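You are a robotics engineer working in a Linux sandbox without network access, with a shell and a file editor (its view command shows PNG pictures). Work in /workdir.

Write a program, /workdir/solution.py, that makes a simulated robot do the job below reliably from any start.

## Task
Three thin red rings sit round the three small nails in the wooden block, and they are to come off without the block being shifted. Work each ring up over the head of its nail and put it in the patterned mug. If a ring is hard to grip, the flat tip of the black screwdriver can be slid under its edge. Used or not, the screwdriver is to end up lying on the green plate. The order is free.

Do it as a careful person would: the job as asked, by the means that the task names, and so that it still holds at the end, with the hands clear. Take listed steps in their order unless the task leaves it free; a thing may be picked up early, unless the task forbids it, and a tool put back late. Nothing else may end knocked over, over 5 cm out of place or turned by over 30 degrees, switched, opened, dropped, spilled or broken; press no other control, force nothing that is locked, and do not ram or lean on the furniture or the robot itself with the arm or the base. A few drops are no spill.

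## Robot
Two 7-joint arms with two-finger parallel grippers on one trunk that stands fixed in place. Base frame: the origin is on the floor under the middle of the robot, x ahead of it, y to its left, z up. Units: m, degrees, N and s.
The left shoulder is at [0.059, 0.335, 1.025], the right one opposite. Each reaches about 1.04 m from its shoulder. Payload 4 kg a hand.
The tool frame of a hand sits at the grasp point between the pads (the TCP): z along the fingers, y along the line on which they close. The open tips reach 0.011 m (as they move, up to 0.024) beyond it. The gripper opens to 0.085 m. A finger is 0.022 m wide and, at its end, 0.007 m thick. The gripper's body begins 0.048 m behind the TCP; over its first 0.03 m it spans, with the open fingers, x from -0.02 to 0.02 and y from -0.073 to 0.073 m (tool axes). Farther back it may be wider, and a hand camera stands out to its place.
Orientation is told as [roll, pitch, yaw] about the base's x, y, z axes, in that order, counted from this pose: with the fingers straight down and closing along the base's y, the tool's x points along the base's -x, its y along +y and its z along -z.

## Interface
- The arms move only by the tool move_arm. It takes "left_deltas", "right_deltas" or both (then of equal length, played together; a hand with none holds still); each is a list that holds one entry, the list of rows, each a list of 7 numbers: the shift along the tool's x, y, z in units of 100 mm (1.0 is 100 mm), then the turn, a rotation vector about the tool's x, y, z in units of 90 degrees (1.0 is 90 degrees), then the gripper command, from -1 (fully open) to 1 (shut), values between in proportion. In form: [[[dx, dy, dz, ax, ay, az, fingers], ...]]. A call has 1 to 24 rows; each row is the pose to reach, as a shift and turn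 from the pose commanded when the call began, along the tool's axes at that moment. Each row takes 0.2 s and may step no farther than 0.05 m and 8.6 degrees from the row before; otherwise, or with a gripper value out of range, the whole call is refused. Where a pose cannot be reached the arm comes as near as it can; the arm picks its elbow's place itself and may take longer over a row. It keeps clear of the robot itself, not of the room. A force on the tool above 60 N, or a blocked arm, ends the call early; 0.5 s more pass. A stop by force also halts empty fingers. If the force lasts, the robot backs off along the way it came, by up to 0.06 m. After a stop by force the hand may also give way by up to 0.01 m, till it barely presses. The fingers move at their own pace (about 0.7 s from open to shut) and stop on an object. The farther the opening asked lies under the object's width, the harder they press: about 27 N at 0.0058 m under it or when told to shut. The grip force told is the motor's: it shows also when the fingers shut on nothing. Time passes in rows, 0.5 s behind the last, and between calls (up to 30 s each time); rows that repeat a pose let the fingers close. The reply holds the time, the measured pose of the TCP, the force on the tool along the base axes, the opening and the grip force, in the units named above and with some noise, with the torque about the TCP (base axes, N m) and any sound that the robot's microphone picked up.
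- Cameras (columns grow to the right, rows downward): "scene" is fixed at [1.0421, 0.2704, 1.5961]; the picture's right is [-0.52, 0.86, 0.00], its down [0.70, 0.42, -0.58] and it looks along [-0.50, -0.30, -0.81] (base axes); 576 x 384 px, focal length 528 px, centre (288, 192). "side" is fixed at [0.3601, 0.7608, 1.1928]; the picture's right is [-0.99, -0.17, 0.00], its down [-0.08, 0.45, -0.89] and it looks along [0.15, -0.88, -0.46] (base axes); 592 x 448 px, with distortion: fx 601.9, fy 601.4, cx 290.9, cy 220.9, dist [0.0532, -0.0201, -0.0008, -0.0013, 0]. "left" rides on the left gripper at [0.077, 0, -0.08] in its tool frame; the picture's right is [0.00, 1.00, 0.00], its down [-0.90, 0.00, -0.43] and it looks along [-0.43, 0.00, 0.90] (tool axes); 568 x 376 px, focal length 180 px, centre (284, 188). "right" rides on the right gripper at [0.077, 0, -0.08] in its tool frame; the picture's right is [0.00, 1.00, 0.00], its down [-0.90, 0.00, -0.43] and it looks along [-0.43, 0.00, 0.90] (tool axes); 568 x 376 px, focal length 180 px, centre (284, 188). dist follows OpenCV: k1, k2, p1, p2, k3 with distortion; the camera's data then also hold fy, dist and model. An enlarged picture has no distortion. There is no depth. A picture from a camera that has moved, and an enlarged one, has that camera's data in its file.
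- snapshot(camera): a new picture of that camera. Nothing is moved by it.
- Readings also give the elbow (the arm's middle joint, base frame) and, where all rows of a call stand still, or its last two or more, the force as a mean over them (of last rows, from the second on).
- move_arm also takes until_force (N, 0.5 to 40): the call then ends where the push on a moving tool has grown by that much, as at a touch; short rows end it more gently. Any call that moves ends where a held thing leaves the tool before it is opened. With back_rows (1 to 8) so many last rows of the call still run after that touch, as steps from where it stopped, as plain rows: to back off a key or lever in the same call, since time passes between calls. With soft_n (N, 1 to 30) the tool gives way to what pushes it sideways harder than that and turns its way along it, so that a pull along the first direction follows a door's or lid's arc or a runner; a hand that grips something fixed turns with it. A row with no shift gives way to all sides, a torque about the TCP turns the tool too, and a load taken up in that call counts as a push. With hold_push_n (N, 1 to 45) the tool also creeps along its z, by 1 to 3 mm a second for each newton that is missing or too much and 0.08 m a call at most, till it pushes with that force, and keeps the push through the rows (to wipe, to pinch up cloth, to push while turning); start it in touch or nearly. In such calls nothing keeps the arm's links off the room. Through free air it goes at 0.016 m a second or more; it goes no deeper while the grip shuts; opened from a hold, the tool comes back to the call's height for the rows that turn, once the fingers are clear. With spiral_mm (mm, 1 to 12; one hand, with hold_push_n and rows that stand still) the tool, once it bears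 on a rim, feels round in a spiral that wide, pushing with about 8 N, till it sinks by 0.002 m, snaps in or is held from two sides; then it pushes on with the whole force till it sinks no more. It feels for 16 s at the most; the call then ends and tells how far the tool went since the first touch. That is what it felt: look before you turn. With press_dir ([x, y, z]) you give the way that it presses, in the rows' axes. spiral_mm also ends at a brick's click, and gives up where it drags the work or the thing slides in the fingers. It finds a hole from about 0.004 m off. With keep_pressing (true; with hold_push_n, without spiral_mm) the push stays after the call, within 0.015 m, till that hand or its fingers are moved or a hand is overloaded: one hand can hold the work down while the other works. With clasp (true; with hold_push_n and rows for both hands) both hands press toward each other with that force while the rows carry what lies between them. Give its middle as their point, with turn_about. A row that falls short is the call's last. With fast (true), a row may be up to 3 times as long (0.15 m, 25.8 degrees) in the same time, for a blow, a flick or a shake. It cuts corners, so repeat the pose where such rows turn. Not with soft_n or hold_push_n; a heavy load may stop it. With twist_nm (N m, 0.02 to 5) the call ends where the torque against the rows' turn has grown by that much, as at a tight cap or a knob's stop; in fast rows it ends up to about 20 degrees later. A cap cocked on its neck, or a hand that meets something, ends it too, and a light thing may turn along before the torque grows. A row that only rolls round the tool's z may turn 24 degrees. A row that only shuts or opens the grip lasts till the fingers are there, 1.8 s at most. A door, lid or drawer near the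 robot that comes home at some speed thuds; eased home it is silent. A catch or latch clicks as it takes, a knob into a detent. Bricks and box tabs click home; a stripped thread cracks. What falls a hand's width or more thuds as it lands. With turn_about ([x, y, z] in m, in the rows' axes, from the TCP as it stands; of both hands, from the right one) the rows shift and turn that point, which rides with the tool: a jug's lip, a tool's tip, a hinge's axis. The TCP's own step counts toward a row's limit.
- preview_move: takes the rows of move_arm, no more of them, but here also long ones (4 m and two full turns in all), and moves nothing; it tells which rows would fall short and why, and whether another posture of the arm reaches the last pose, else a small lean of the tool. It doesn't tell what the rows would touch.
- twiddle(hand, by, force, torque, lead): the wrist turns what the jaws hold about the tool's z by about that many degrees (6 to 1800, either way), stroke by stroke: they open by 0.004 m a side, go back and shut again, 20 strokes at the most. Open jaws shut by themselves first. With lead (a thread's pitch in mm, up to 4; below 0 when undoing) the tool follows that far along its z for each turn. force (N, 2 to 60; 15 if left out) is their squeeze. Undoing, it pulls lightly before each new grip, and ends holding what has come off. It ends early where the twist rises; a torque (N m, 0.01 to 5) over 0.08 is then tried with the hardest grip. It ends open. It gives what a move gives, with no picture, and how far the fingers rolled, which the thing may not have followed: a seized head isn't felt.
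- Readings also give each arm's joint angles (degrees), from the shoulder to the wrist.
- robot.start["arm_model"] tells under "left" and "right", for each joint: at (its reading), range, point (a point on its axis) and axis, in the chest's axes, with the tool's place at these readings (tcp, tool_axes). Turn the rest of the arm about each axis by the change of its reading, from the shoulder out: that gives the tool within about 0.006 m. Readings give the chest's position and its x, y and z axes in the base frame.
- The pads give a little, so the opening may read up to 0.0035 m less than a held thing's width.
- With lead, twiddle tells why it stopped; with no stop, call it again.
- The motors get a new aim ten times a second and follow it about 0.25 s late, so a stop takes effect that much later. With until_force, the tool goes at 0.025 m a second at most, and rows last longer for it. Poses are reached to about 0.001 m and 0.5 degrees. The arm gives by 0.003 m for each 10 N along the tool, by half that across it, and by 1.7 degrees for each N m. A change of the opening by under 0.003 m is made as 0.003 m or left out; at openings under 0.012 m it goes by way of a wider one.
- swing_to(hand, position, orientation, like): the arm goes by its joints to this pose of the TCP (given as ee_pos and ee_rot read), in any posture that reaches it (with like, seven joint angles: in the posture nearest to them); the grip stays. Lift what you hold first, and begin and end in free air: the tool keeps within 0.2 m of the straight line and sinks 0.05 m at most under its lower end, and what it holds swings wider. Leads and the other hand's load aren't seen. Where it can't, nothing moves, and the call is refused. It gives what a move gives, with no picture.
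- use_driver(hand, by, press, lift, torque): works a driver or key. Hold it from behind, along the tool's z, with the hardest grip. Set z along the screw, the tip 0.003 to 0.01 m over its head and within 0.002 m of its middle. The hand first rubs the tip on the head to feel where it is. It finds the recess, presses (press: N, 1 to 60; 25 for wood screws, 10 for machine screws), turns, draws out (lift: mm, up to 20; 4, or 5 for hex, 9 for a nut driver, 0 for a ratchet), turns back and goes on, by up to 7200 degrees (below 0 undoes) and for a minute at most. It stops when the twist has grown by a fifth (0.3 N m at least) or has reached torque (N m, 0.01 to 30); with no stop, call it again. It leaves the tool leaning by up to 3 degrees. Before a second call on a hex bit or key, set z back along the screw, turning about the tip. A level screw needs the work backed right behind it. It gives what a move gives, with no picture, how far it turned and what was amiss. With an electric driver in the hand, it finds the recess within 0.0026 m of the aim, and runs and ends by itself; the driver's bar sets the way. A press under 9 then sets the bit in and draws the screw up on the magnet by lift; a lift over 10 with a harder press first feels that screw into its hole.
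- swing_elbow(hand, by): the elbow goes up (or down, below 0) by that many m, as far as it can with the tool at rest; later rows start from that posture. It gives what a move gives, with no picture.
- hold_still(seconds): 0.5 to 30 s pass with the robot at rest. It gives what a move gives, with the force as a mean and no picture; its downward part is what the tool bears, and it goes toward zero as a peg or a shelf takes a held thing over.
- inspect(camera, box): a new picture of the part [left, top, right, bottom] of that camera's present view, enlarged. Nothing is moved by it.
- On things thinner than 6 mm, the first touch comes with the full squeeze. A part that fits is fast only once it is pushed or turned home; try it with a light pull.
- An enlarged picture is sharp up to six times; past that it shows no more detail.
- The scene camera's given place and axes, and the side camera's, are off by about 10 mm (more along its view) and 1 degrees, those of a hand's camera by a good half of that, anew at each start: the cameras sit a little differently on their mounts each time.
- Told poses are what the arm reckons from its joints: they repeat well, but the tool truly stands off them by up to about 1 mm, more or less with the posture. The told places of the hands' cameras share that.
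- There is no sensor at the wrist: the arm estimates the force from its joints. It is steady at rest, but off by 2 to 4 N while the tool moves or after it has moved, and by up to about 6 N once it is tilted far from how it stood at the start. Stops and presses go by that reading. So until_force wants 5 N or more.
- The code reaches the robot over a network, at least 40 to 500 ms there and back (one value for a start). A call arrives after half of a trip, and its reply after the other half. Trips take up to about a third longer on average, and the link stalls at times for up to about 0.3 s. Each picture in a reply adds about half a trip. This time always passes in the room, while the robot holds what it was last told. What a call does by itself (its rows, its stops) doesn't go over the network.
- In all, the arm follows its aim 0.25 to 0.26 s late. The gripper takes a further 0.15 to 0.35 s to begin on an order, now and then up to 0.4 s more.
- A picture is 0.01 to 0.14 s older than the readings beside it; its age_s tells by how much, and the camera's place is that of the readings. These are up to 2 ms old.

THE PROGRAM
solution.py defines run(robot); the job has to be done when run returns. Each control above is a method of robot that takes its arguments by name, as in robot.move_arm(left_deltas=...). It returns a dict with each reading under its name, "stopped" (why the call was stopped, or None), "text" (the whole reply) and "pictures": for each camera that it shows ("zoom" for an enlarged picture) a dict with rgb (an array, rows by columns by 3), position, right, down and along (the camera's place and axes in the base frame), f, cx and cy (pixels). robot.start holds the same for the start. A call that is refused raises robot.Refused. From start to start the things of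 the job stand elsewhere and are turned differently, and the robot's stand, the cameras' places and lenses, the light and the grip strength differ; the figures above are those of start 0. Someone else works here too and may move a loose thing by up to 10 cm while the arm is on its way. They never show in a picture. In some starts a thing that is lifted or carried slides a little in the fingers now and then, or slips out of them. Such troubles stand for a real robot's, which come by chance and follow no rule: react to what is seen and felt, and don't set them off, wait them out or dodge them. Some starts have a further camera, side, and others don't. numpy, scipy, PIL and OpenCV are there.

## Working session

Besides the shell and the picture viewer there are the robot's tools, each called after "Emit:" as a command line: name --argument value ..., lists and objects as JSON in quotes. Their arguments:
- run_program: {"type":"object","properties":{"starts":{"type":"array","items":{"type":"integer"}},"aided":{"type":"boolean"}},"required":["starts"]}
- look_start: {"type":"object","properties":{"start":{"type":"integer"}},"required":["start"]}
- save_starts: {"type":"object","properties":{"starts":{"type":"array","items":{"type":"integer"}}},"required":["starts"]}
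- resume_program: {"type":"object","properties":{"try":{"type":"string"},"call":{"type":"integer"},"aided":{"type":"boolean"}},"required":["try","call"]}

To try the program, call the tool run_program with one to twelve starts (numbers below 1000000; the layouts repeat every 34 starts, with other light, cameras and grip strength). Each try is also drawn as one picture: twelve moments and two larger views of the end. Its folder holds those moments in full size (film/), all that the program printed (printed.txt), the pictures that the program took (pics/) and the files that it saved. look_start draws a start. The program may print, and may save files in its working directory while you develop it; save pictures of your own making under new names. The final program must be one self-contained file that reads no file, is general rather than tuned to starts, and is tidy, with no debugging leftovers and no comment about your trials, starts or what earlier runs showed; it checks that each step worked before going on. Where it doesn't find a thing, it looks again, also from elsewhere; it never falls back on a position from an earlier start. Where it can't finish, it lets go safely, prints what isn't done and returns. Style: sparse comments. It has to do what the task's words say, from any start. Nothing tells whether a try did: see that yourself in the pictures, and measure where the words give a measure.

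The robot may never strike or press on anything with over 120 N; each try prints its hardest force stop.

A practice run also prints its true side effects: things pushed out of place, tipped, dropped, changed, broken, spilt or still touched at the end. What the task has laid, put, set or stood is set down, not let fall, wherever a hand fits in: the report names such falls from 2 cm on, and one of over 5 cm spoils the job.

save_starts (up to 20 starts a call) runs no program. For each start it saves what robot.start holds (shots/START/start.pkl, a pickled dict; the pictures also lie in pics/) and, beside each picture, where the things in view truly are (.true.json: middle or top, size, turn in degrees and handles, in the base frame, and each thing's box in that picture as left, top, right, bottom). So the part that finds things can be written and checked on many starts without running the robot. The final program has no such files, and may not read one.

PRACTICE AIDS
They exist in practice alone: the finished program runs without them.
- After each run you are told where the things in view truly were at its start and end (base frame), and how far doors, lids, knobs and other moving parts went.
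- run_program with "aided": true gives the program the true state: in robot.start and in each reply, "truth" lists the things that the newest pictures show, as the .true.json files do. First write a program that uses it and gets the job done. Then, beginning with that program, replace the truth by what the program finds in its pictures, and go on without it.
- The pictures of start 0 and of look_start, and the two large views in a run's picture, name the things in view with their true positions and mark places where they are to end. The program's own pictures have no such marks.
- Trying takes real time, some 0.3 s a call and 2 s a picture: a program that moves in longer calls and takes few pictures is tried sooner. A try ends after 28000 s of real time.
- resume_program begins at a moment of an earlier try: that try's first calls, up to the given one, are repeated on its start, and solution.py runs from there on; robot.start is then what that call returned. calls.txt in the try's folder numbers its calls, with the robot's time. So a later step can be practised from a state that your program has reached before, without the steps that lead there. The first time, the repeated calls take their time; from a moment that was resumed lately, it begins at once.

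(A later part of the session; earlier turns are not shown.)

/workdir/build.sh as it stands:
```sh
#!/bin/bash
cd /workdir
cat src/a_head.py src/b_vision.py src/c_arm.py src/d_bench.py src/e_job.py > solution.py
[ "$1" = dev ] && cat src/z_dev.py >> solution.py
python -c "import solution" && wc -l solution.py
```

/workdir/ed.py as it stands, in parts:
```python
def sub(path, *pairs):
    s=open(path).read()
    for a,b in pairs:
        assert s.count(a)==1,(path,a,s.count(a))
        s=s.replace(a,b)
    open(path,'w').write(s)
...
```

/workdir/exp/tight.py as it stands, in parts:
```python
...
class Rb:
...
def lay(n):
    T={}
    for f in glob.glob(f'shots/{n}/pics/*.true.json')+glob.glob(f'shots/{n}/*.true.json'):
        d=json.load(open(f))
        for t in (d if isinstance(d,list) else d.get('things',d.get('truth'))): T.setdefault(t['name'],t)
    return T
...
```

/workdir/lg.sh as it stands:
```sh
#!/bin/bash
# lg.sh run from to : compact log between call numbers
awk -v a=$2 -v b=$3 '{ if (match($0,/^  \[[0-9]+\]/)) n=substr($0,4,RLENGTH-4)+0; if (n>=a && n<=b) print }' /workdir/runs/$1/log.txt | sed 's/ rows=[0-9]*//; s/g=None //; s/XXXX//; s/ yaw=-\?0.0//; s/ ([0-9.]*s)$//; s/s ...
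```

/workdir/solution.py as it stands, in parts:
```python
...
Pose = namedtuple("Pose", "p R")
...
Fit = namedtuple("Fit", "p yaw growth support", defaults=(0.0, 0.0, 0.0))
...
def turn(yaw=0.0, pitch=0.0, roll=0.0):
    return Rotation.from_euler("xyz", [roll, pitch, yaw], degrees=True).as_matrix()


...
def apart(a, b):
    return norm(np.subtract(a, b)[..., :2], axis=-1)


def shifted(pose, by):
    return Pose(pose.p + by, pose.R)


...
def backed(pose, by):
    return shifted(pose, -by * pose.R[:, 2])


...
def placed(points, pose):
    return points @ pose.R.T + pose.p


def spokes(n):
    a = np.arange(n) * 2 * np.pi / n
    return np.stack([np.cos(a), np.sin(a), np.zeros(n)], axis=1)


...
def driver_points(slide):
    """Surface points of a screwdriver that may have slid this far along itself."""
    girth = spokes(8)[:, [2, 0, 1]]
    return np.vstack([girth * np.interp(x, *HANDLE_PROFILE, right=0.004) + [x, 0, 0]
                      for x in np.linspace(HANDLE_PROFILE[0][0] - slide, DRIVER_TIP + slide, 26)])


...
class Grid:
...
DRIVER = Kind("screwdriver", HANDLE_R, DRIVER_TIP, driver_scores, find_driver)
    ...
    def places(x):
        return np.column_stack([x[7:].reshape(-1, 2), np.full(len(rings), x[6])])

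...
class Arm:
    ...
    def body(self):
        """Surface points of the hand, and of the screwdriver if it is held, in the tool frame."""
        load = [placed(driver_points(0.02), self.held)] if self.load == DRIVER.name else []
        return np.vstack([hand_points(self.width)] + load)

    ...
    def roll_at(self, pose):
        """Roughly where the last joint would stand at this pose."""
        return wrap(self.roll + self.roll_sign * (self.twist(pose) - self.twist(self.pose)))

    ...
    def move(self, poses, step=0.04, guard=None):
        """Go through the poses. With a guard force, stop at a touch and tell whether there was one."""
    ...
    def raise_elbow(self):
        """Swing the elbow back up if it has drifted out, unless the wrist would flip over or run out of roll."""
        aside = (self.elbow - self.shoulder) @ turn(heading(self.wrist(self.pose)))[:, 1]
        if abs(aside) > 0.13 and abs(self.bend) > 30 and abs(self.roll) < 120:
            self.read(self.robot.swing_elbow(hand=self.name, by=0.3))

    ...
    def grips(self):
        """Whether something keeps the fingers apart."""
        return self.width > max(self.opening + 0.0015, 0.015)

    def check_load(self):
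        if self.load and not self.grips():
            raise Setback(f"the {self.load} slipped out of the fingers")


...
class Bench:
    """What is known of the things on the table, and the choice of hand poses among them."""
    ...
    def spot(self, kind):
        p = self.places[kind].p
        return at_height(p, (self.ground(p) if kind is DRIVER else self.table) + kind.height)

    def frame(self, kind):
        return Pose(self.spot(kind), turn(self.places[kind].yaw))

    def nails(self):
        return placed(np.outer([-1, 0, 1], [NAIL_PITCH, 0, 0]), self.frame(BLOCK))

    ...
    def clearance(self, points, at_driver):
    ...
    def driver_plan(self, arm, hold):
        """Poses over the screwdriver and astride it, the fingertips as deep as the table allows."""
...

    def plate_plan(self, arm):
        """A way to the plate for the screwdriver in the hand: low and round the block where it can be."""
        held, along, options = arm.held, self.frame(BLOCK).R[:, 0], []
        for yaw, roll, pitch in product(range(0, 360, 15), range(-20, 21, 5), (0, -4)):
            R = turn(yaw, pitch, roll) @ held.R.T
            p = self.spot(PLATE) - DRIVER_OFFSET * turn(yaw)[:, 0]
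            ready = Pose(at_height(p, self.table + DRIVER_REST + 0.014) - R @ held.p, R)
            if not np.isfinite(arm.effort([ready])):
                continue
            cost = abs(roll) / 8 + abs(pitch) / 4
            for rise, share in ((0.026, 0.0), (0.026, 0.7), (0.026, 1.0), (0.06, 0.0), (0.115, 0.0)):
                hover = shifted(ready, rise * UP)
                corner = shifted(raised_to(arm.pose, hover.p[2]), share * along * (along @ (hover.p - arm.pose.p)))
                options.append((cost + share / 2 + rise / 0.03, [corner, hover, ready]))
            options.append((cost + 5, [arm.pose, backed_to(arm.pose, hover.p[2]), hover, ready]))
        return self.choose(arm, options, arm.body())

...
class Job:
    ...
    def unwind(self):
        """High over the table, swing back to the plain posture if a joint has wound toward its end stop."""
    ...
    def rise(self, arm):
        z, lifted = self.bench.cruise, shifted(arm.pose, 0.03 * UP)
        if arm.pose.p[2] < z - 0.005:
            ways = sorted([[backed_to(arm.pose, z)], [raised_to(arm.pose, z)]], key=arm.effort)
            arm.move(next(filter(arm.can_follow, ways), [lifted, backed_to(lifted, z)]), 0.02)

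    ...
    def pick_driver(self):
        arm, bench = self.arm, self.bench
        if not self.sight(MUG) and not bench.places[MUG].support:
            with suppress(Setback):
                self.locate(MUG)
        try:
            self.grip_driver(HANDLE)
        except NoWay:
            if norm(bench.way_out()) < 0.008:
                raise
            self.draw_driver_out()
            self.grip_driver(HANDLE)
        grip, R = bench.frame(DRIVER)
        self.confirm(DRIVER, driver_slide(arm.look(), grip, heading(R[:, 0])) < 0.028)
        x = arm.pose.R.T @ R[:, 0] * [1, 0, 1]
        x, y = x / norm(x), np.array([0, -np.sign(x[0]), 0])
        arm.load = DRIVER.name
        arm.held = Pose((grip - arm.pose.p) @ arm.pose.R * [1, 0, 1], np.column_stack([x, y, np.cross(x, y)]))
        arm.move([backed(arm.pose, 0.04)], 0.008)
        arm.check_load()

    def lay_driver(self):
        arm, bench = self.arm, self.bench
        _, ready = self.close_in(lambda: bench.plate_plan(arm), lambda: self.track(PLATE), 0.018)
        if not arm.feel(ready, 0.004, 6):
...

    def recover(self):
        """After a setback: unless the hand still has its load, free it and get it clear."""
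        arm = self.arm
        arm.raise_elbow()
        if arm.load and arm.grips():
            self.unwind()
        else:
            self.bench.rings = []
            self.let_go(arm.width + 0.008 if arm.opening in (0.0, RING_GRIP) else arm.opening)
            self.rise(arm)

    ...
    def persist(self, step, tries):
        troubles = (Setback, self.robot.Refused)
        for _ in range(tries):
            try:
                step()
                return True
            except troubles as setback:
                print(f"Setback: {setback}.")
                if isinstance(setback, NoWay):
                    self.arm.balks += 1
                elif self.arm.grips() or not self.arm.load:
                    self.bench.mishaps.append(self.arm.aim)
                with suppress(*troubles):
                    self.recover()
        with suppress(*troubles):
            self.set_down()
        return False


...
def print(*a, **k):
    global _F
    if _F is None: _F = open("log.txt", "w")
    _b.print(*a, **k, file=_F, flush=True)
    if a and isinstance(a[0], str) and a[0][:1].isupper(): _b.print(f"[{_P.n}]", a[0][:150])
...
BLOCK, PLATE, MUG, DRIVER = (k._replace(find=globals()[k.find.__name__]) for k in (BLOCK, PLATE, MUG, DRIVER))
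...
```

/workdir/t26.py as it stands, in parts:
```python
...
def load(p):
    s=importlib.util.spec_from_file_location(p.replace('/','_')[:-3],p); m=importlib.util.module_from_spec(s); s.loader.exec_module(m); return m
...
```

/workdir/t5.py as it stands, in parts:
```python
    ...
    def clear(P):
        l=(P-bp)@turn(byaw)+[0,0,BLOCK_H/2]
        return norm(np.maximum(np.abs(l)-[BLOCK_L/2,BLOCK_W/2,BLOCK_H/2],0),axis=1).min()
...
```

```bash
cd /workdir; ./lg.sh 052_start2095 15 42 170 | head -70; ./lg.sh 052_start2095 160 183 170
```

```text
  [15] t=62.0 r p=[0.4899, -0.0562, 0.8623] r=[-16.1, 0.1, -179.8] F=[-0.4, 0.4, -0.5] w=0.0852 f=0.0 j7=4.2 E=[0.26, -0.1922, 1.3681] J=[36.0, 35.0, 19.0, 98.8, -36.1, 4
  mount 12 [-1.   4.   4.3] [ 0.49 -0.07 -0.15] rings [[0.4797, 0.029, 0.7489], [0.5363, -0.0278, 0.7489], [0.5929, -0.0844, 0.7489]] miss 0.22
  mount 12 [-1.   4.   4.3] [ 0.48 -0.06 -0.16] rings [[0.4797, 0.029, 0.7489], [0.5363, -0.0278, 0.7489], [0.5929, -0.0844, 0.7489]] miss 0.22
locate ['screwdriver']
  vantage: [ 0.5235 -0.2096  0.9281] stance [-180.    0.    0.]
  [18] t=65.4 r p=[0.5227, -0.2083, 0.9278] r=[0.1, 0.0, 179.9] F=[-0.9, 1.5, -0.7] w=0.0852 f=0.0 j7=1.0 E=[0.2439, -0.2088, 1.3831] J=[35.0, 31.1, 31.6, 91.2, -17.6, 62
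  [19] find_driver s=0.02 -> [ 0.5655 -0.2176  0.6739] yaw=115.0 gr=0.0 sup=0.74 ERR [ 1.1 -0.8]
  [20] find_plate s=0.02 -> [ 0.7455 -0.2663  0.6801] gr=-0.3 sup=0.42 ERR [-1.5 -0.3]
  [21] find_plate s=0.13 -> [ 0.7451 -0.2666  0.6801] gr=-0.2 sup=0.42 ERR [-1.9 -0.6]
pick_driver []
  [22] find_mug s=0.02 -> [0.641  0.0519 0.7391] gr=0.0 sup=0.70 ERR [-0.1 -0.4]
  [23] find_mug s=0.13 -> [0.6415 0.0514 0.7391] gr=0.0 sup=0.70 ERR [ 0.4 -0.9]
grip_driver ['handle']
  [24] t=69.1 r p=[0.5227, -0.2083, 0.9278] r=[0.1, 0.0, 179.9] F=[-0.9, 1.5, -0.7] w=0.0464 f=0.1 j7=1.0 E=[0.2439, -0.2088, 1.3831] J=[35.0, 31.1, 31.6, 91.3, -17.7, 62
  driver_plan: [ 0.5655 -0.2176  0.6834] stance [115.   0.   0.]
  [26] t=72.1 r p=[0.5659, -0.2184, 0.8252] r=[0.1, -0.1, 114.8] F=[-0.1, 0.6, -0.7] w=0.0461 f=0.1 j7=-48.4 E=[0.3131, -0.1481, 1.307] J=[37.0, 47.3, 42.9, 90.0, -36.4, 
  [27] find_block s=0.02 -> None
  [28] find_block s=0.13 -> None
  [29] find_driver s=0.02 -> [ 0.5615 -0.2126  0.6739] yaw=113.5 gr=0.0 sup=0.73 ERR [-2.9  4.2]
  driver_plan: [ 0.5615 -0.2126  0.6834] stance [113.   0.   0.]
  [31] t=74.7 r p=[0.5609, -0.212, 0.8249] r=[0.1, -0.1, 113.9] F=[0.1, -0.5, -0.6] w=0.0461 f=0.1 j7=-49.8 E=[0.309, -0.1432, 1.308] J=[38.2, 47.1, 43.2, 90.7, -36.6, 57
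  [32] t=80.7 r g=8 p=[0.5621, -0.2135, 0.712] r=[-0.1, 0.3, 113.4] F=[-0.6, 0.9, -1.7] w=0.0461 f=0.1 j7=-44.3 E=[0.358, -0.1328, 1.2482] J=[34.5, 57.4, 36.3, 93.3, -44.
  [33] t=82.1 r g=8 p=[0.5613, -0.2125, 0.6913] r=[-0.1, -0.2, 113.4] F=[-1.0, 0.3, -0.4] w=0.0461 f=0.2 j7=-43.0 E=[0.3679, -0.1348, 1.2362] J=[33.3, 59.4, 34.4, 93.2, -
  [34] t=83.7 r g=6 p=[0.5616, -0.2117, 0.6819] r=[-0.1, -0.2, 113.4] F=[-0.4, 1.2, 0.5] w=0.0461 f=0.0 j7=-42.7 E=[0.372, -0.1353, 1.23] J=[33.0, 60.4, 33.7, 93.0, -46.9
  [35] t=85.5 r p=[0.5616, -0.2117, 0.6822] r=[-0.1, -0.2, 113.4] F=[-0.3, 1.2, 0.8] w=0.0332 f=32.1 j7=-42.7 E=[0.3712, -0.135, 1.2301] J=[33.0, 60.3, 33.7, 93.1, -46.9,
  [36] driver_slide 0.0108
  [37] t=87.4 r p=[0.5615, -0.2121, 0.7224] r=[-0.1, -0.1, 113.5] F=[0.4, 0.7, -1.5] w=0.0332 f=31.8 j7=-44.9 E=[0.3541, -0.137, 1.2558] J=[34.4, 56.2, 36.2, 93.3, -43.8,
  carried [0.54, -0.162, 0.713] 113.0 tilt 0 [0.698, 0.729] model [ 0.538 -0.158  0.714]
lay_driver []
Setback: the right arm has no clear way.
recover []
lay_driver []
Setback: the right arm has no clear way.
recover []
lay_driver []
Setback: the right arm has no clear way.
recover []
lay_driver []
Setback: the right arm has no clear way.
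recover []
lay_driver []
Setback: the right arm has no clear way.
recover []
lay_driver []
Setback: the right arm has no clear way.
recover []
lay_driver []
Setback: the right arm has no clear way.
recover []
lay_driver []
Setback: the right arm has no clear way.
recover []
lay_driver []
Setback: the right arm has no clear way.
recover []
lay_driver []
Setback: the right arm has no clear way.
recover []
set_down []
  [38] t=120.6 r g=5 p=[0.5617, -0.2126, 0.6822] r=[-0.1, -0.1, 113.4] F=[-0.5, 0.9, 0.1] w=0.0332 f=31.2 j7=-42.0 E=[0.3711, -0.1322, 1.2281] J=[33.5, 60.6, 34.6, 93.1, 
  [39] t=121.8 r g=5 p=[0.5613, -0.2126, 0.6819] r=[-0.1, -0.1, 113.4] F=[-0.2, 1.8, 0.4] w=0.0332 f=31.3 j7=-42.1 E=[0.3711, -0.1322, 1.2281] J=[33.5, 60.6, 34.5, 93.1, 
  [40] t=123.4 r p=[0.5613, -0.2126, 0.6819] r=[-0.1, -0.1, 113.4] F=[0.2, 1.6, -0.4] w=0.0411 f=0.0 j7=-42.1 E=[0.3711, -0.1322, 1.2281] J=[33.5, 60.6, 34.5, 93.1, -47.8
  [42] t=125.8 r p=[0.562, -0.2119, 0.8254] r=[-0.1, -0.1, 113.4] F=[-0.4, 1.5, -1.0] w=0.0411 f=0.0 j7=-49.4 E=[0.309, -0.1408, 1.3072] J=[38.5, 47.3, 44.0, 90.8, -37.5,
  rest_plan: [ 0.386  -0.3335  1.0431] stance [100.   0.   0.]
  [160] t=260.3 l p=[0.5444, -0.181, 0.8243] r=[-0.3, 15.1, 113.1] F=[0.8, -0.6, -0.4] w=0.0461 f=0.1 j7=22.5 E=[0.3261, 0.105, 1.2608] J=[41.1, 55.9, -6.7, 60.6, 0.2, 49
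  [161] find_block s=0.02 -> [ 0.5346 -0.0272  0.7466] yaw=135.2 gr=-0.2 sup=0.53 ERR [-2.4  0.8]
  [162] find_block s=0.13 -> None
  [163] find_driver s=0.02 -> [ 0.5616 -0.2163  0.6734] yaw=113.5 gr=0.0 sup=0.76 ERR [-1.8  0.5]
  driver_plan: [ 0.5608 -0.2145  0.6845] stance [113.   4.  -9.]
  [165] t=263.0 l p=[0.5518, -0.192, 0.8249] r=[0.2, 10.2, 113.3] F=[0.1, -1.6, 0.2] w=0.0461 f=0.0 j7=21.1 E=[0.3333, 0.082, 1.2277] J=[43.1, 61.2, -5.3, 47.3, 0.8, 62.1
  [166] find_block s=0.02 -> None
  [167] find_block s=0.13 -> None
  [168] find_driver s=0.02 -> [ 0.5616 -0.2163  0.6734] yaw=113.5 gr=0.0 sup=0.74 ERR [-1.8  0.5]
  driver_plan: [ 0.5608 -0.2145  0.6845] stance [113.   4.  -9.]
  [170] t=265.7 l p=[0.5507, -0.1913, 0.8246] r=[-0.2, 10.0, 113.7] F=[-0.8, -1.4, -0.7] w=0.0461 f=0.1 j7=20.4 E=[0.3309, 0.0809, 1.229] J=[43.5, 61.0, -4.9, 47.8, 1.1, 
  [171] t=270.9 l g=8 p=[0.5588, -0.2101, 0.7118] r=[0.0, 9.6, 113.3] F=[0.4, -1.2, 0.4] w=0.0461 f=0.2 j7=20.8 E=[0.3521, 0.0532, 1.1482] J=[44.2, 73.0, -4.8, 42.0, 1.3,
  [172] t=272.3 l g=8 p=[0.5603, -0.2135, 0.6921] r=[0.2, 10.2, 113.8] F=[1.0, -0.6, -1.3] w=0.0461 f=0.0 j7=20.6 E=[0.3552, 0.0512, 1.135] J=[44.2, 74.9, -4.9, 41.6, 1.1
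  [173] t=273.9 l g=6 p=[0.5607, -0.2145, 0.6832] r=[-0.2, 9.9, 113.2] F=[-0.3, -1.5, 0.2] w=0.0461 f=0.1 j7=20.8 E=[0.355, 0.048, 1.1271] J=[44.5, 76.0, -4.7, 40.6, 1.4,
  [174] t=275.6 l p=[0.5607, -0.2143, 0.6831] r=[-0.2, 9.9, 113.2] F=[-0.2, -1.4, 0.3] w=0.0332 f=32.3 j7=20.8 E=[0.355, 0.048, 1.1271] J=[44.5, 75.9, -4.7, 40.6, 1.4, 54
  [175] driver_slide 0.0028
  [176] t=277.4 l p=[0.5576, -0.2077, 0.7225] r=[-0.2, 10.0, 113.2] F=[0.2, -0.9, -1.4] w=0.0332 f=31.4 j7=20.7 E=[0.35, 0.0571, 1.161] J=[44.1, 71.2, -4.9, 44.2, 1.5, 55
  carried [0.536, -0.155, 0.713] 113.0 tilt 1 [0.697, 0.728] model [ 0.535 -0.155  0.713]
lay_driver []
Setback: the left arm has no clear way.
recover []
lay_driver []
Setback: the left arm has no clear way.
recover []
lay_driver []
Setback: the left arm has no clear way.
recover []
lay_driver []
Setback: the left arm has no clear way.
recover []
lay_driver []
Setback: the left arm has no clear way.
recover []
set_down []
  [177] t=281.5 l g=5 p=[0.558, -0.2083, 0.6828] r=[-0.2, 10.0, 113.2] F=[-0.3, -1.4, 0.0] w=0.0332 f=31.8 j7=20.8 E=[0.3551, 0.051, 1.1349] J=[44.2, 74.9, -4.9, 43.4, 1.
  [178] t=282.8 l g=5 p=[0.5576, -0.2083, 0.6829] r=[-0.2, 9.9, 113.2] F=[-0.7, -0.7, 1.6] w=0.0332 f=31.6 j7=20.8 E=[0.3551, 0.051, 1.1349] J=[44.2, 74.8, -4.9, 43.5, 1.
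  [179] t=284.4 l p=[0.5575, -0.2083, 0.6828] r=[-0.2, 9.9, 113.2] F=[-0.4, -1.5, -0.1] w=0.0411 f=0.1 j7=20.8 E=[0.355, 0.051, 1.1359] J=[44.2, 74.8, -4.9, 43.5, 1.6, 52
  [181] t=286.8 l p=[0.5473, -0.1851, 0.8245] r=[-0.2, 10.0, 113.3] F=[0.4, -0.7, -1.4] w=0.0411 f=0.0 j7=20.6 E=[0.3301, 0.087, 1.236] J=[42.8, 59.9, -5.8, 50.2, 1.8, 60
  rest_plan: [0.3908 0.3353 1.0426] stance [160.   0.   0.]
  [183] t=290.9 l p=[0.3908, 0.3349, 1.0432] r=[-0.1, 0.0, 160.1] F=[0.1, -1.4, -0.2] w=0.0411 f=0.1 j7=21.8 E=[0.09, 0.331, 1.4451] J=[7.7, 3.9, 9.4, 103.1, -0.6, 73.0]
Not done: the screwdriver is not known to lie on the plate.
```

View /workdir/exp/v.png

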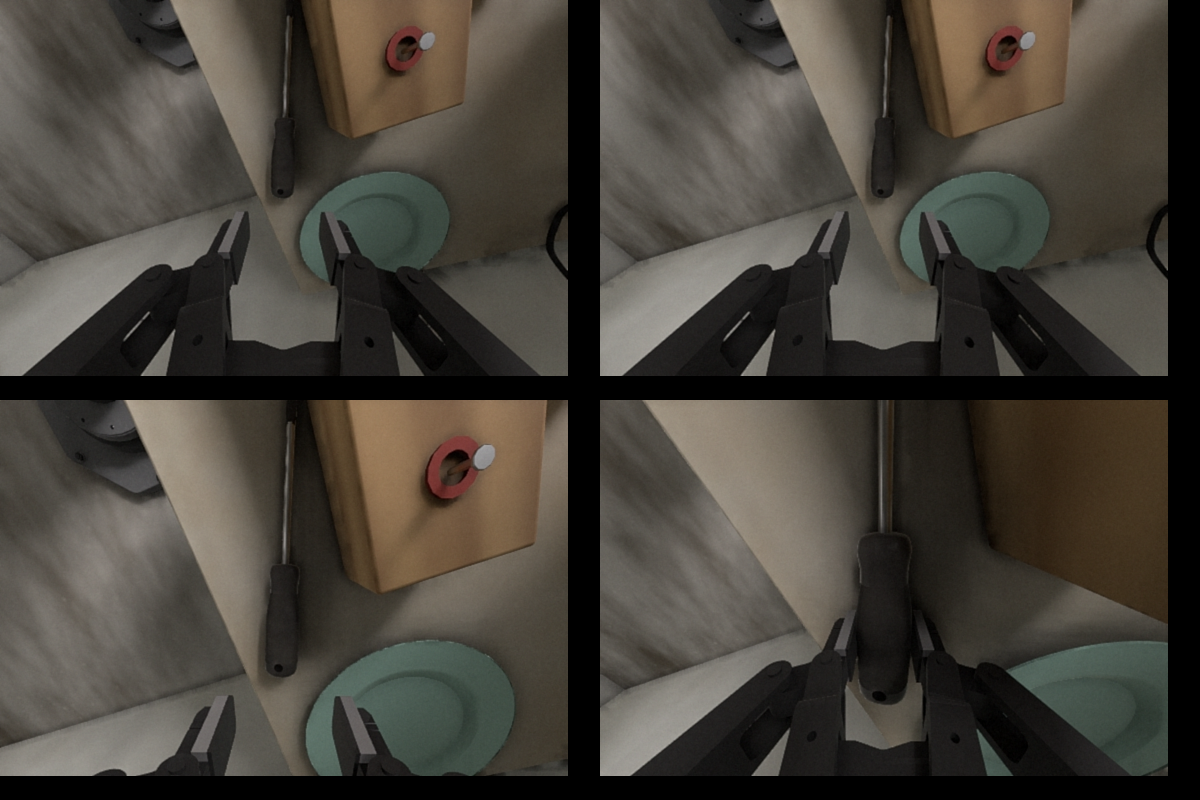

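```bash
cd /workdir; cat exp/tight.py; nproc; cat ed.py
```

```text
import sys,glob,json,pickle,numpy as np
sys.path.insert(0,'/workdir')
import solution as S
S.print=lambda *a,**k:None
from multiprocessing import Pool
class Rb:
    def __init__(s,start): s.start=start
    def preview_move(s,**k): return {'text':'every row is in reach'}
def lay(n):
    T={}
    for f in glob.glob(f'shots/{n}/pics/*.true.json')+glob.glob(f'shots/{n}/*.true.json'):
        d=json.load(open(f))
        for t in (d if isinstance(d,list) else d.get('things',d.get('truth'))): T.setdefault(t['name'],t)
    return T
def job(n):
    rng=np.random.default_rng(n)
    T=lay(n); st=pickle.load(open(f'shots/{n}/start.pkl','rb'))
    if not all(k in T for k in ('blocking with nails','mug','plate','flat screwdriver')): return n,None
    B=S.Bench(); d=T['flat screwdriver']; B.table=d['centre'][2]-0.0155
    B.places[S.BLOCK]=S.Fit(np.array(T['blocking with nails']['centre']),T['blocking with nails']['yaw']+90)
    B.places[S.PLATE]=S.Fit(np.array(T['plate']['centre']))
    B.places[S.MUG]=S.Fit(np.array(T['mug']['centre'])-0.016*S.turn(T['mug']['yaw'])[:,0])
    B.rings=[S.Fit(p+S.UP*0.002) for p in B.nails()]
    g0=np.array(d['centre'])-0.06*S.turn(d['yaw'])[:,0]
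    arms=[S.Arm(Rb(st),x) for x in ('left','right')]
    out=[]; tot=0
    for k in range(60):
        a=rng.uniform(0,360); g=g0+rng.uniform(0.05,0.1)*S.turn(a)[:,0]
        B.places[S.DRIVER]=S.Fit(g,d['yaw'])
        pts=S.placed(S.driver_points(0),B.frame(S.DRIVER))
        if B.clearance(pts,True)<0.008: continue
        tot+=1
        if B.clearance(B.spot(S.DRIVER)[None],True)>0.06 and S.apart(g,B.spot(S.PLATE))>0.16: continue
        def ok(h):
            for arm in sorted(arms,key=lambda a:S.apart(a.shoulder,g)):
                try: B.driver_plan(arm,h); return True
                except S.NoWay: pass
            return False
        if ok(S.HANDLE): continue
        gap=float(B.off_block(B.spot(S.DRIVER))); r='nodrag'
        if np.linalg.norm(B.way_out())>=0.008:
            r='noshaft'
            if ok(S.SHAFT):
                B.places[S.DRIVER]=S.Fit(g+B.way_out(),d['yaw']); r='ok' if ok(S.HANDLE) else 'stillno'
        out.append((r,round(gap,3),np.round(g[:2],2).tolist()))
    return n,tot,out
if __name__=='__main__':
    with Pool(4) as p:
        for r in p.imap(job,range(34)): print(r,flush=True)
2
def sub(path, *pairs):
    s=open(path).read()
    for a,b in pairs:
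        assert s.count(a)==1,(path,a,s.count(a))
        s=s.replace(a,b)
    open(path,'w').write(s)
def between(path,a,b,new):
    s=open(path).read(); i=s.index(a); j=s.index(b,i) if b else len(s)
    open(path,'w').write(s[:i]+new+s[j:])
A,B,C,D,J,Z=['src/'+n+'.py' for n in 'a_head b_vision c_arm d_bench e_job z_dev'.split()]
```

```bash
cd /workdir; python - <<'E'
from ed import *
sub(D,('''    def plate_plan(self, arm):
''','''    def side_step(self, arm):
        """The least level shift that leaves room around the hand and the screwdriver in it."""
        points = placed(arm.body(), arm.pose)
        shifts = np.vstack([np.zeros(3), 0.01 * spokes(12), 0.02 * spokes(12)])
        return max(shifts, key=lambda shift: min(self.clearance(points + shift, True), 0.006))

    def plate_plan(self, arm):
'''))
sub(J,('''        arm.move([backed(arm.pose, 0.04)], 0.008)
        arm.check_load()
''','''        arm.move([backed(arm.pose, 0.04)], 0.008)
        arm.check_load()
        aside = bench.side_step(arm)
        if aside.any():
            arm.move([shifted(arm.pose, aside)], 0.005)
'''),
('''    def recover(self):
        """After a setback: unless the hand still has its load, free it and get it clear."""
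        arm = self.arm
        arm.raise_elbow()
        if arm.load and arm.grips():
            self.unwind()
''','''    def recover(self, hemmed_in):
        """After a setback: unless the hand still has its load, free it and get it clear."""
        arm = self.arm
        arm.raise_elbow()
        if arm.load and arm.grips():
            if hemmed_in:
                self.rise(arm)
            self.unwind()
'''),
('''                    self.recover()
''','''                    self.recover(isinstance(setback, NoWay))
'''))
E
./build.sh
cat > exp/carry.py <<'E'
import sys,signal,time,numpy as np,pickle
sys.path.insert(0,'/workdir'); sys.path.insert(0,'/workdir/exp')
import solution as S
from tight import Rb,lay
from multiprocessing import Pool
class TO(Exception): pass
def alarm(*a): raise TO()
signal.signal(signal.SIGALRM,alarm)
def put(arm,pose):
    arm.roll=arm.roll_at(pose); arm.pose=pose
def trial(B,st,step=True):
    g=B.spot(S.DRIVER)
    arms=[S.Arm(Rb(st),x) for x in ('left','right')]
    for arm in sorted(arms,key=lambda a:max(S.apart([g,B.spot(S.PLATE)],a.shoulder))):
        try: pl=B.driver_plan(arm,S.HANDLE); break
        except S.NoWay: pass
    else: return 'nopick',0
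    put(arm,pl[-1]); arm.width=0.033
    grip,R=B.frame(S.DRIVER)
    x=arm.pose.R.T@R[:,0]*[1,0,1]; x,y=x/np.linalg.norm(x),np.array([0,-np.sign(x[0]),0])
    arm.load=S.DRIVER.name; arm.held=S.Pose((grip-arm.pose.p)@arm.pose.R*[1,0,1],np.column_stack([x,y,np.cross(x,y)]))
    put(arm,S.backed(arm.pose,0.04))
    c0=B.clearance(S.placed(arm.body(),arm.pose),True)
    a=B.side_step(arm)
    if step: put(arm,S.shifted(arm.pose,a))
    c1=B.clearance(S.placed(arm.body(),arm.pose),True)
    t=time.process_time()
    signal.alarm(25)
    try:
        p=B.plate_plan(arm); r='ok' if p[-2].p[2]-p[-1].p[2]<0.1 else 'high'
    except S.NoWay: r='noway'
    except TO: r='slow'
    signal.alarm(0)
    return r,round(c0*1000,1),round(np.linalg.norm(a)*1000),round(c1*1000,1),round(time.process_time()-t,1),arm.name
def bench(n):
    T=lay(n); st=pickle.load(open(f'shots/{n}/start.pkl','rb'))
    if not all(k in T for k in ('blocking with nails','mug','plate','flat screwdriver')): return None
    B=S.Bench(); d=T['flat screwdriver']; B.table=d['centre'][2]-0.0155
    B.places[S.BLOCK]=S.Fit(np.array(T['blocking with nails']['centre']),T['blocking with nails']['yaw']+90)
    B.places[S.PLATE]=S.Fit(np.array(T['plate']['centre']))
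    B.places[S.MUG]=S.Fit(np.array(T['mug']['centre'])-0.016*S.turn(T['mug']['yaw'])[:,0])
    B.rings=[S.Fit(p+S.UP*0.002) for p in B.nails()]
    return B,st,d
def job(n):
    rng=np.random.default_rng(n+100); b=bench(n)
    if b is None: return n,None
    B,st,d=b; g0=np.array(d['centre'])-0.06*S.turn(d['yaw'])[:,0]; out=[]
    for k in range(400):
        g=g0+rng.uniform(0.05,0.1)*S.turn(rng.uniform(0,360))[:,0]
        B.places[S.DRIVER]=S.Fit(g,d['yaw']+rng.uniform(-10,10))
        c=B.clearance(S.placed(S.driver_points(0),B.frame(S.DRIVER)),True)
        if not 0.003<c<0.02: continue
        out.append(trial(B,st))
        if len(out)>=3: break
    return n,out
if __name__=='__main__':
    B,st,d=bench(21)
    B.places[S.BLOCK]=S.Fit(np.array([.5363,-.0278,.7]),135.); B.places[S.PLATE]=S.Fit(np.array([.7455,-.2663,.68])); B.places[S.MUG]=S.Fit(np.array([.641,.052,.7]))
    B.rings=[S.Fit(p+S.UP*0.002) for p in B.nails()]; B.places[S.DRIVER]=S.Fit(np.array([.5615,-.2126,.67]),113.5)
    print(trial(B,st,False),trial(B,st),flush=True)
    with Pool(2) as p:
        for r in p.imap(job,range(34)): print(r,flush=True)
E
OMP_NUM_THREADS=1 timeout 500 python exp/carry.py
```

```text
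1318 solution.py
('slow', np.float64(0.0), 20, np.float64(0.0), 24.7, 'right') ('ok', np.float64(0.0), 20, np.float64(10.2), 0.4, 'right')
(0, [('ok', np.float64(25.9), 0, np.float64(25.9), 0.3, 'right'), ('nopick', 0), ('nopick', 0)])
(1, [('ok', np.float64(13.9), 0, np.float64(13.9), 0.9, 'right'), ('ok', np.float64(12.5), 0, np.float64(12.5), 2.6, 'right'), ('ok', np.float64(22.2), 0, np.float64(22.2), 0.6, 'right')])
(2, [('ok', np.float64(8.3), 0, np.float64(8.3), 11.8, 'right'), ('ok', np.float64(21.6), 0, np.float64(21.6), 0.9, 'right'), ('ok', np.float64(15.0), 0, np.float64(15.0), 0.8, 'right')])
(3, [('nopick', 0), ('ok', np.float64(22.7), 0, np.float64(22.7), 1.3, 'right'), ('nopick', 0)])
(4, [('nopick', 0), ('nopick', 0), ('noway', np.float64(24.2), 0, np.float64(24.2), 0.2, 'left')])
(5, [('ok', np.float64(23.7), 0, np.float64(23.7), 1.7, 'right'), ('ok', np.float64(8.9), 0, np.float64(8.9), 0.9, 'right'), ('ok', np.float64(68.1), 0, np.float64(68.1), 0.4, 'right')])
(6, [('ok', np.float64(24.2), 0, np.float64(24.2), 0.7, 'right'), ('nopick', 0), ('nopick', 0)])
(7, [('ok', np.float64(19.1), 0, np.float64(19.1), 0.6, 'right'), ('ok', np.float64(12.6), 0, np.float64(12.6), 0.5, 'right'), ('ok', np.float64(22.6), 0, np.float64(22.6), 0.6, 'right')])
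(8, [('nopick', 0), ('nopick', 0), ('nopick', 0)])
(9, [('nopick', 0), ('ok', np.float64(23.5), 0, np.float64(23.5), 2.5, 'right'), ('ok', np.float64(27.3), 0, np.float64(27.3), 3.1, 'right')])
(10, [('nopick', 0), ('nopick', 0), ('ok', np.float64(11.1), 0, np.float64(11.1), 0.3, 'right')])
(11, [('nopick', 0), ('nopick', 0), ('ok', np.float64(28.6), 0, np.float64(28.6), 0.5, 'right')])
(12, [('nopick', 0), ('nopick', 0), ('ok', np.float64(27.5), 0, np.float64(27.5), 1.3, 'right')])
(13, [('nopick', 0), ('nopick', 0), ('nopick', 0)])
(14, [('ok', np.float64(21.2), 0, np.float64(21.2), 0.7, 'right'), ('ok', np.float64(24.1), 0, np.float64(24.1), 0.8, 'right'), ('nopick', 0)])
(15, [('ok', np.float64(23.5), 0, np.float64(23.5), 0.6, 'right'), ('nopick', 0), ('nopick', 0)])
(16, [('nopick', 0), ('high', np.float64(9.5), 0, np.float64(9.5), 9.3, 'right'), ('ok', np.float64(29.2), 0, np.float64(29.2), 0.6, 'right')])
(17, [('ok', np.float64(59.5), 0, np.float64(59.5), 1.1, 'right'), ('ok', np.float64(17.7), 0, np.float64(17.7), 1.5, 'right'), ('ok', np.float64(32.1), 0, np.float64(32.1), 1.5, 'right')])
(18, [('nopick', 0), ('ok', np.float64(27.5), 0, np.float64(27.5), 0.5, 'right'), ('nopick', 0)])
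(19, [('ok', np.float64(6.5), 0, np.float64(6.5), 7.1, 'right'), ('ok', np.float64(15.6), 0, np.float64(15.6), 0.9, 'right'), ('ok', np.float64(5.2), 10, np.float64(7.8), 0.8, 'right')])
(20, [('ok', np.float64(20.4), 0, np.float64(20.4), 0.7, 'right'), ('nopick', 0), ('nopick', 0)])
(21, [('ok', np.float64(14.1), 0, np.float64(14.1), 7.2, 'right'), ('ok', np.float64(10.5), 0, np.float64(10.5), 6.8, 'right'), ('ok', np.float64(0.0), 10, np.float64(7.0), 0.9, 'right')])
(22, [('nopick', 0), ('nopick', 0), ('ok', np.float64(7.1), 0, np.float64(7.1), 4.4, 'right')])
(23, [('nopick', 0), ('nopick', 0), ('nopick', 0)])
(24, [('nopick', 0), ('nopick', 0), ('ok', np.float64(23.7), 0, np.float64(23.7), 0.6, 'right')])
(25, [('ok', np.float64(29.0), 0, np.float64(29.0), 1.4, 'right'), ('nopick', 0), ('nopick', 0)])
(26, [('high', np.float64(5.1), 10, np.float64(8.8), 17.1, 'right'), ('nopick', 0), ('ok', np.float64(9.3), 0, np.float64(9.3), 0.6, 'right')])
(27, [('nopick', 0), ('nopick', 0), ('nopick', 0)])
(28, [('nopick', 0), ('nopick', 0), ('ok', np.float64(19.4), 0, np.float64(19.4), 0.6, 'right')])
(29, [('nopick', 0), ('ok', np.float64(25.1), 0, np.float64(25.1), 0.6, 'right'), ('nopick', 0)])
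(30, [('nopick', 0), ('nopick', 0), ('nopick', 0)])
(31, [('nopick', 0), ('ok', np.float64(28.5), 0, np.float64(28.5), 0.9, 'right'), ('nopick', 0)])
(32, [('ok', np.float64(25.7), 0, np.float64(25.7), 0.7, 'right'), ('ok', np.float64(27.6), 0, np.float64(27.6), 0.8, 'right'), ('nopick', 0)])
(33, [('ok', np.float64(25.9), 0, np.float64(25.9), 0.4, 'right'), ('ok', np.float64(9.5), 0, np.float64(9.5), 0.6, 'right'), ('ok', np.float64(4.0), 10, np.float64(7.3), 0.6, 'right')])
```

Emit:
resume_program --try "050_start2095" --call 46

```text
start 2095: the program crashed; ended at 47 s after 0 calls; force stops 0; side effects: none; picture: runs/053_start2095/film.png
truly, at the start (base frame, m): hose washer middle [0.481, 0.028, 0.749], turned -135.0 degrees; mug middle [0.638, 0.068, 0.698], turned 101.0 degrees; hose washer middle [0.537, -0.028, 0.749], turned -135.0 degrees; hose washer middle [0.594, -0.085, 0.749], turned -90.0 degrees; flat screwdriver middle [0.479, -0.139, 0.673], turned 119.0 degrees; plate middle [0.747, -0.266, 0.669], turned 104.0 degrees; first nail middle [0.481, 0.028, 0.761], slid to 0.0 (shut 0.0, open 0.022); second nail middle [0.537, -0.028, 0.761], slid to 0.0 (shut 0.0, open 0.022); third nail middle [0.594, -0.085, 0.761], slid to 0.0 (shut 0.0, open 0.022); blocking with nails middle [0.537, -0.028, 0.702], turned -135.0 degrees; kettle lid middle [0.799, 0.31, 0.873], turned to -0.0 degrees (shut 0.0, open 82.0); kettle switch middle [0.689, 0.304, 0.696], turned to 0.0 degrees (shut 0.0, open 14.0); kettle middle [0.786, 0.285, 0.772], turned -115.0 degrees; plywood board middle [0.764, 0.057, 0.649], turned -135.0 degrees
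truly, at the end (base frame, m): hose washer middle [0.481, 0.028, 0.749], turned -135.0 degrees; mug middle [0.638, 0.068, 0.698], turned 101.0 degrees; hose washer middle [0.537, -0.028, 0.749], turned -135.0 degrees; hose washer middle [0.593, -0.084, 0.749], turned -90.0 degrees; flat screwdriver middle [0.54, -0.162, 0.673], turned 114.0 degrees; plate middle [0.747, -0.266, 0.669], turned 104.0 degrees; third nail middle [0.594, -0.085, 0.761], slid to -0.0 (shut 0.0, open 0.022); second nail middle [0.537, -0.028, 0.761], slid to -0.0 (shut 0.0, open 0.022); blocking with nails middle [0.537, -0.028, 0.702], turned -135.0 degrees; first nail middle [0.481, 0.028, 0.761], slid to 0.0 (shut 0.0, open 0.022); takeout box middle [0.254, 0.622, 0.76], turned -45.0 degrees; kettle lid middle [0.799, 0.31, 0.873], turned to -0.0 degrees (shut 0.0, open 82.0)
truly, parts that move: first nail slides from 0 (shut) to 22 (open) mm: 0 at the start, 0 to 0 on the way, 0 at the end; second nail slides from 0 (shut) to 22 (open) mm: 0 at the start, 0 to 0 on the way, -0 at the end; third nail slides from 0 (shut) to 22 (open) mm: 0 at the start, 0 to 0 on the way, -0 at the end; kettle lid turns from 0 (shut) to 82 (open) degrees: -0 at the start, -0 to -0 on the way, -0 at the end; kettle switch turns from 0 (shut) to 14 (open) degrees: 0 at the start, 0 to 0 on the way, 0 at the end
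Traceback (most recent call last):
  File "solution.py", line 1305, in run
    job = Job(robot)
  File "solution.py", line 890, in __init__
    self.arms = [Arm(robot, name) for name in ("left", "right")]
                 ~~~^^^^^^^^^^^^^
  File "solution.py", line 521, in __init__
    self.lens = robot.start["pictures"][name]
                ~~~~~~~~~~~~~~~~~~~~~~~^^^^^^
KeyError: 'left'
```

```bash
cd /workdir; ./build.sh dev
```

```text
1425 solution.py
```

Emit:
resume_program --try "050_start2095" --call 46

```text
start 2095: the program ran to its end; ended at 237 s after 164 calls; force stops 0; side effects: none; picture: runs/054_start2095/film.png
truly, at the start (base frame, m): hose washer middle [0.481, 0.028, 0.749], turned -135.0 degrees; mug middle [0.638, 0.068, 0.698], turned 101.0 degrees; hose washer middle [0.537, -0.028, 0.749], turned -135.0 degrees; hose washer middle [0.594, -0.085, 0.749], turned -90.0 degrees; flat screwdriver middle [0.479, -0.139, 0.673], turned 119.0 degrees; plate middle [0.747, -0.266, 0.669], turned 104.0 degrees; first nail middle [0.481, 0.028, 0.761], slid to 0.0 (shut 0.0, open 0.022); second nail middle [0.537, -0.028, 0.761], slid to 0.0 (shut 0.0, open 0.022); third nail middle [0.594, -0.085, 0.761], slid to 0.0 (shut 0.0, open 0.022); blocking with nails middle [0.537, -0.028, 0.702], turned -135.0 degrees; kettle lid middle [0.799, 0.31, 0.873], turned to -0.0 degrees (shut 0.0, open 82.0); kettle switch middle [0.689, 0.304, 0.696], turned to 0.0 degrees (shut 0.0, open 14.0); kettle middle [0.786, 0.285, 0.772], turned -115.0 degrees; plywood board middle [0.764, 0.057, 0.649], turned -135.0 degrees
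truly, at the end (base frame, m): hose washer middle [0.641, 0.053, 0.673], turned -127.0 degrees; mug middle [0.638, 0.068, 0.698], turned 101.0 degrees; hose washer middle [0.643, 0.052, 0.666], turned -135.0 degrees; hose washer middle [0.641, 0.054, 0.669], turned -89.0 degrees; flat screwdriver middle [0.756, -0.255, 0.687], turned 58.0 degrees; plate middle [0.747, -0.265, 0.669], turned 103.0 degrees; takeout box middle [0.254, 0.622, 0.76], turned -45.0 degrees; first nail middle [0.481, 0.029, 0.761], slid to 0.0 (shut 0.0, open 0.022); third nail middle [0.594, -0.084, 0.761], slid to -0.0 (shut 0.0, open 0.022); second nail middle [0.537, -0.028, 0.761], slid to -0.0 (shut 0.0, open 0.022)
truly, parts that move: first nail slides from 0 (shut) to 22 (open) mm: 0 at the start, 0 to 0 on the way, 0 at the end; second nail slides from 0 (shut) to 22 (open) mm: 0 at the start, 0 to 0 on the way, -0 at the end; third nail slides from 0 (shut) to 22 (open) mm: 0 at the start, 0 to 0 on the way, -0 at the end; kettle lid turns from 0 (shut) to 82 (open) degrees: -0 at the start, -0 to -0 on the way, -0 at the end; kettle switch turns from 0 (shut) to 14 (open) degrees: 0 at the start, 0 to 0 on the way, 0 at the end; microwave time dial turns from 0 (shut) to 330 (open) degrees: -0 at the start, -0 to -0 on the way, -0 at the end
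```

```bash
cd /workdir; ./lg.sh 054_start2095 35 50 120; ./build.sh; cp solution.py exp/final_v4.py; awk 'length>118' solution.py | wc -l; ps aux --sort=-%cpu | head -4 | cut -c1-150
```

```text
  [35] driver_slide 0.0045
  [36] t=85.6 r p=[0.5637, -0.2194, 0.7229] r=[0.0, 0.5, 113.0] F=[-1.5, 1.0, -2.1] w=0.0337 f=32.0 j7=-44.6 E=[0.3549, 
  [37] t=86.9 r p=[0.5555, -0.2249, 0.7227] r=[-0.1, 0.4, 113.0] F=[-0.5, 1.4, -1.3] w=0.0337 f=31.8 j7=-43.4 E=[0.3528,
lay_driver []
  plate_plan: [ 0.7207 -0.3072  0.7096] stance [60. -0. -0.]
  [39] t=92.0 r p=[0.7196, -0.3073, 0.7342] r=[0.3, 0.0, 60.0] F=[-1.1, 0.8, -1.5] w=0.0337 f=32.0 j7=-99.0 E=[0.443, -0
  [40] find_plate s=0.02 -> [ 0.7451 -0.2677  0.68  ] gr=-1.7 sup=0.55
  [41] find_plate s=0.13 -> [ 0.7451 -0.2678  0.68  ] gr=-1.8 sup=0.55
  plate_plan: [ 0.7211 -0.3093  0.7096] stance [60. -0. -0.]
  [43] t=94.8 r g=6 p=[0.7213, -0.3097, 0.7099] r=[-0.1, 0.7, 60.1] F=[-0.4, 1.2, -2.0] w=0.0337 f=32.0 j7=-99.2 E=[0.44
  [44] t=97.7 r g=5 p=[0.7213, -0.3087, 0.6955] r=[-0.1, 0.0, 59.7] F=[-1.5, 1.3, -0.2] w=0.0337 f=31.9 j7=-98.9 E=[0.44
  [45] t=99.2 r p=[0.7214, -0.3087, 0.6945] r=[-0.1, 0.1, 59.7] F=[-0.4, 1.5, 0.0] w=0.0464 f=0.3 j7=-99.1 E=[0.4489, -0
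  [47] t=101.5 r p=[0.7212, -0.3084, 0.8261] r=[-0.2, 0.1, 59.7] F=[-0.2, 0.7, -0.9] w=0.0464 f=0.0 j7=-101.5 E=[0.4269,
locate ['screwdriver']
  vantage: [ 0.6989 -0.2697  0.928 ] stance [120.   0.   0.]
  [49] t=104.2 r p=[0.6997, -0.2691, 0.9283] r=[0.1, -0.1, 120.2] F=[-0.6, 0.7, -1.7] w=0.0464 f=0.1 j7=-49.0 E=[0.391, 
  [50] find_driver s=0.02 -> [ 0.7234 -0.3066  0.6798] yaw=59.0 gr=0.0 sup=0.85
1318 solution.py
0
USER       PID %CPU %MEM    VSZ   RSS TTY      STAT START   TIME COMMAND
root         1  0.5  0.3  69676 15120 ?        S<Ll Dec27   6:51 /process_api --firecracker-init --addr 0.0.0.0:2024 --max-ws-buffer-size 32768 --bloc
root     11229  0.5  0.0      0     0 ?        I    Dec27   1:35 [kdamond.0]
```

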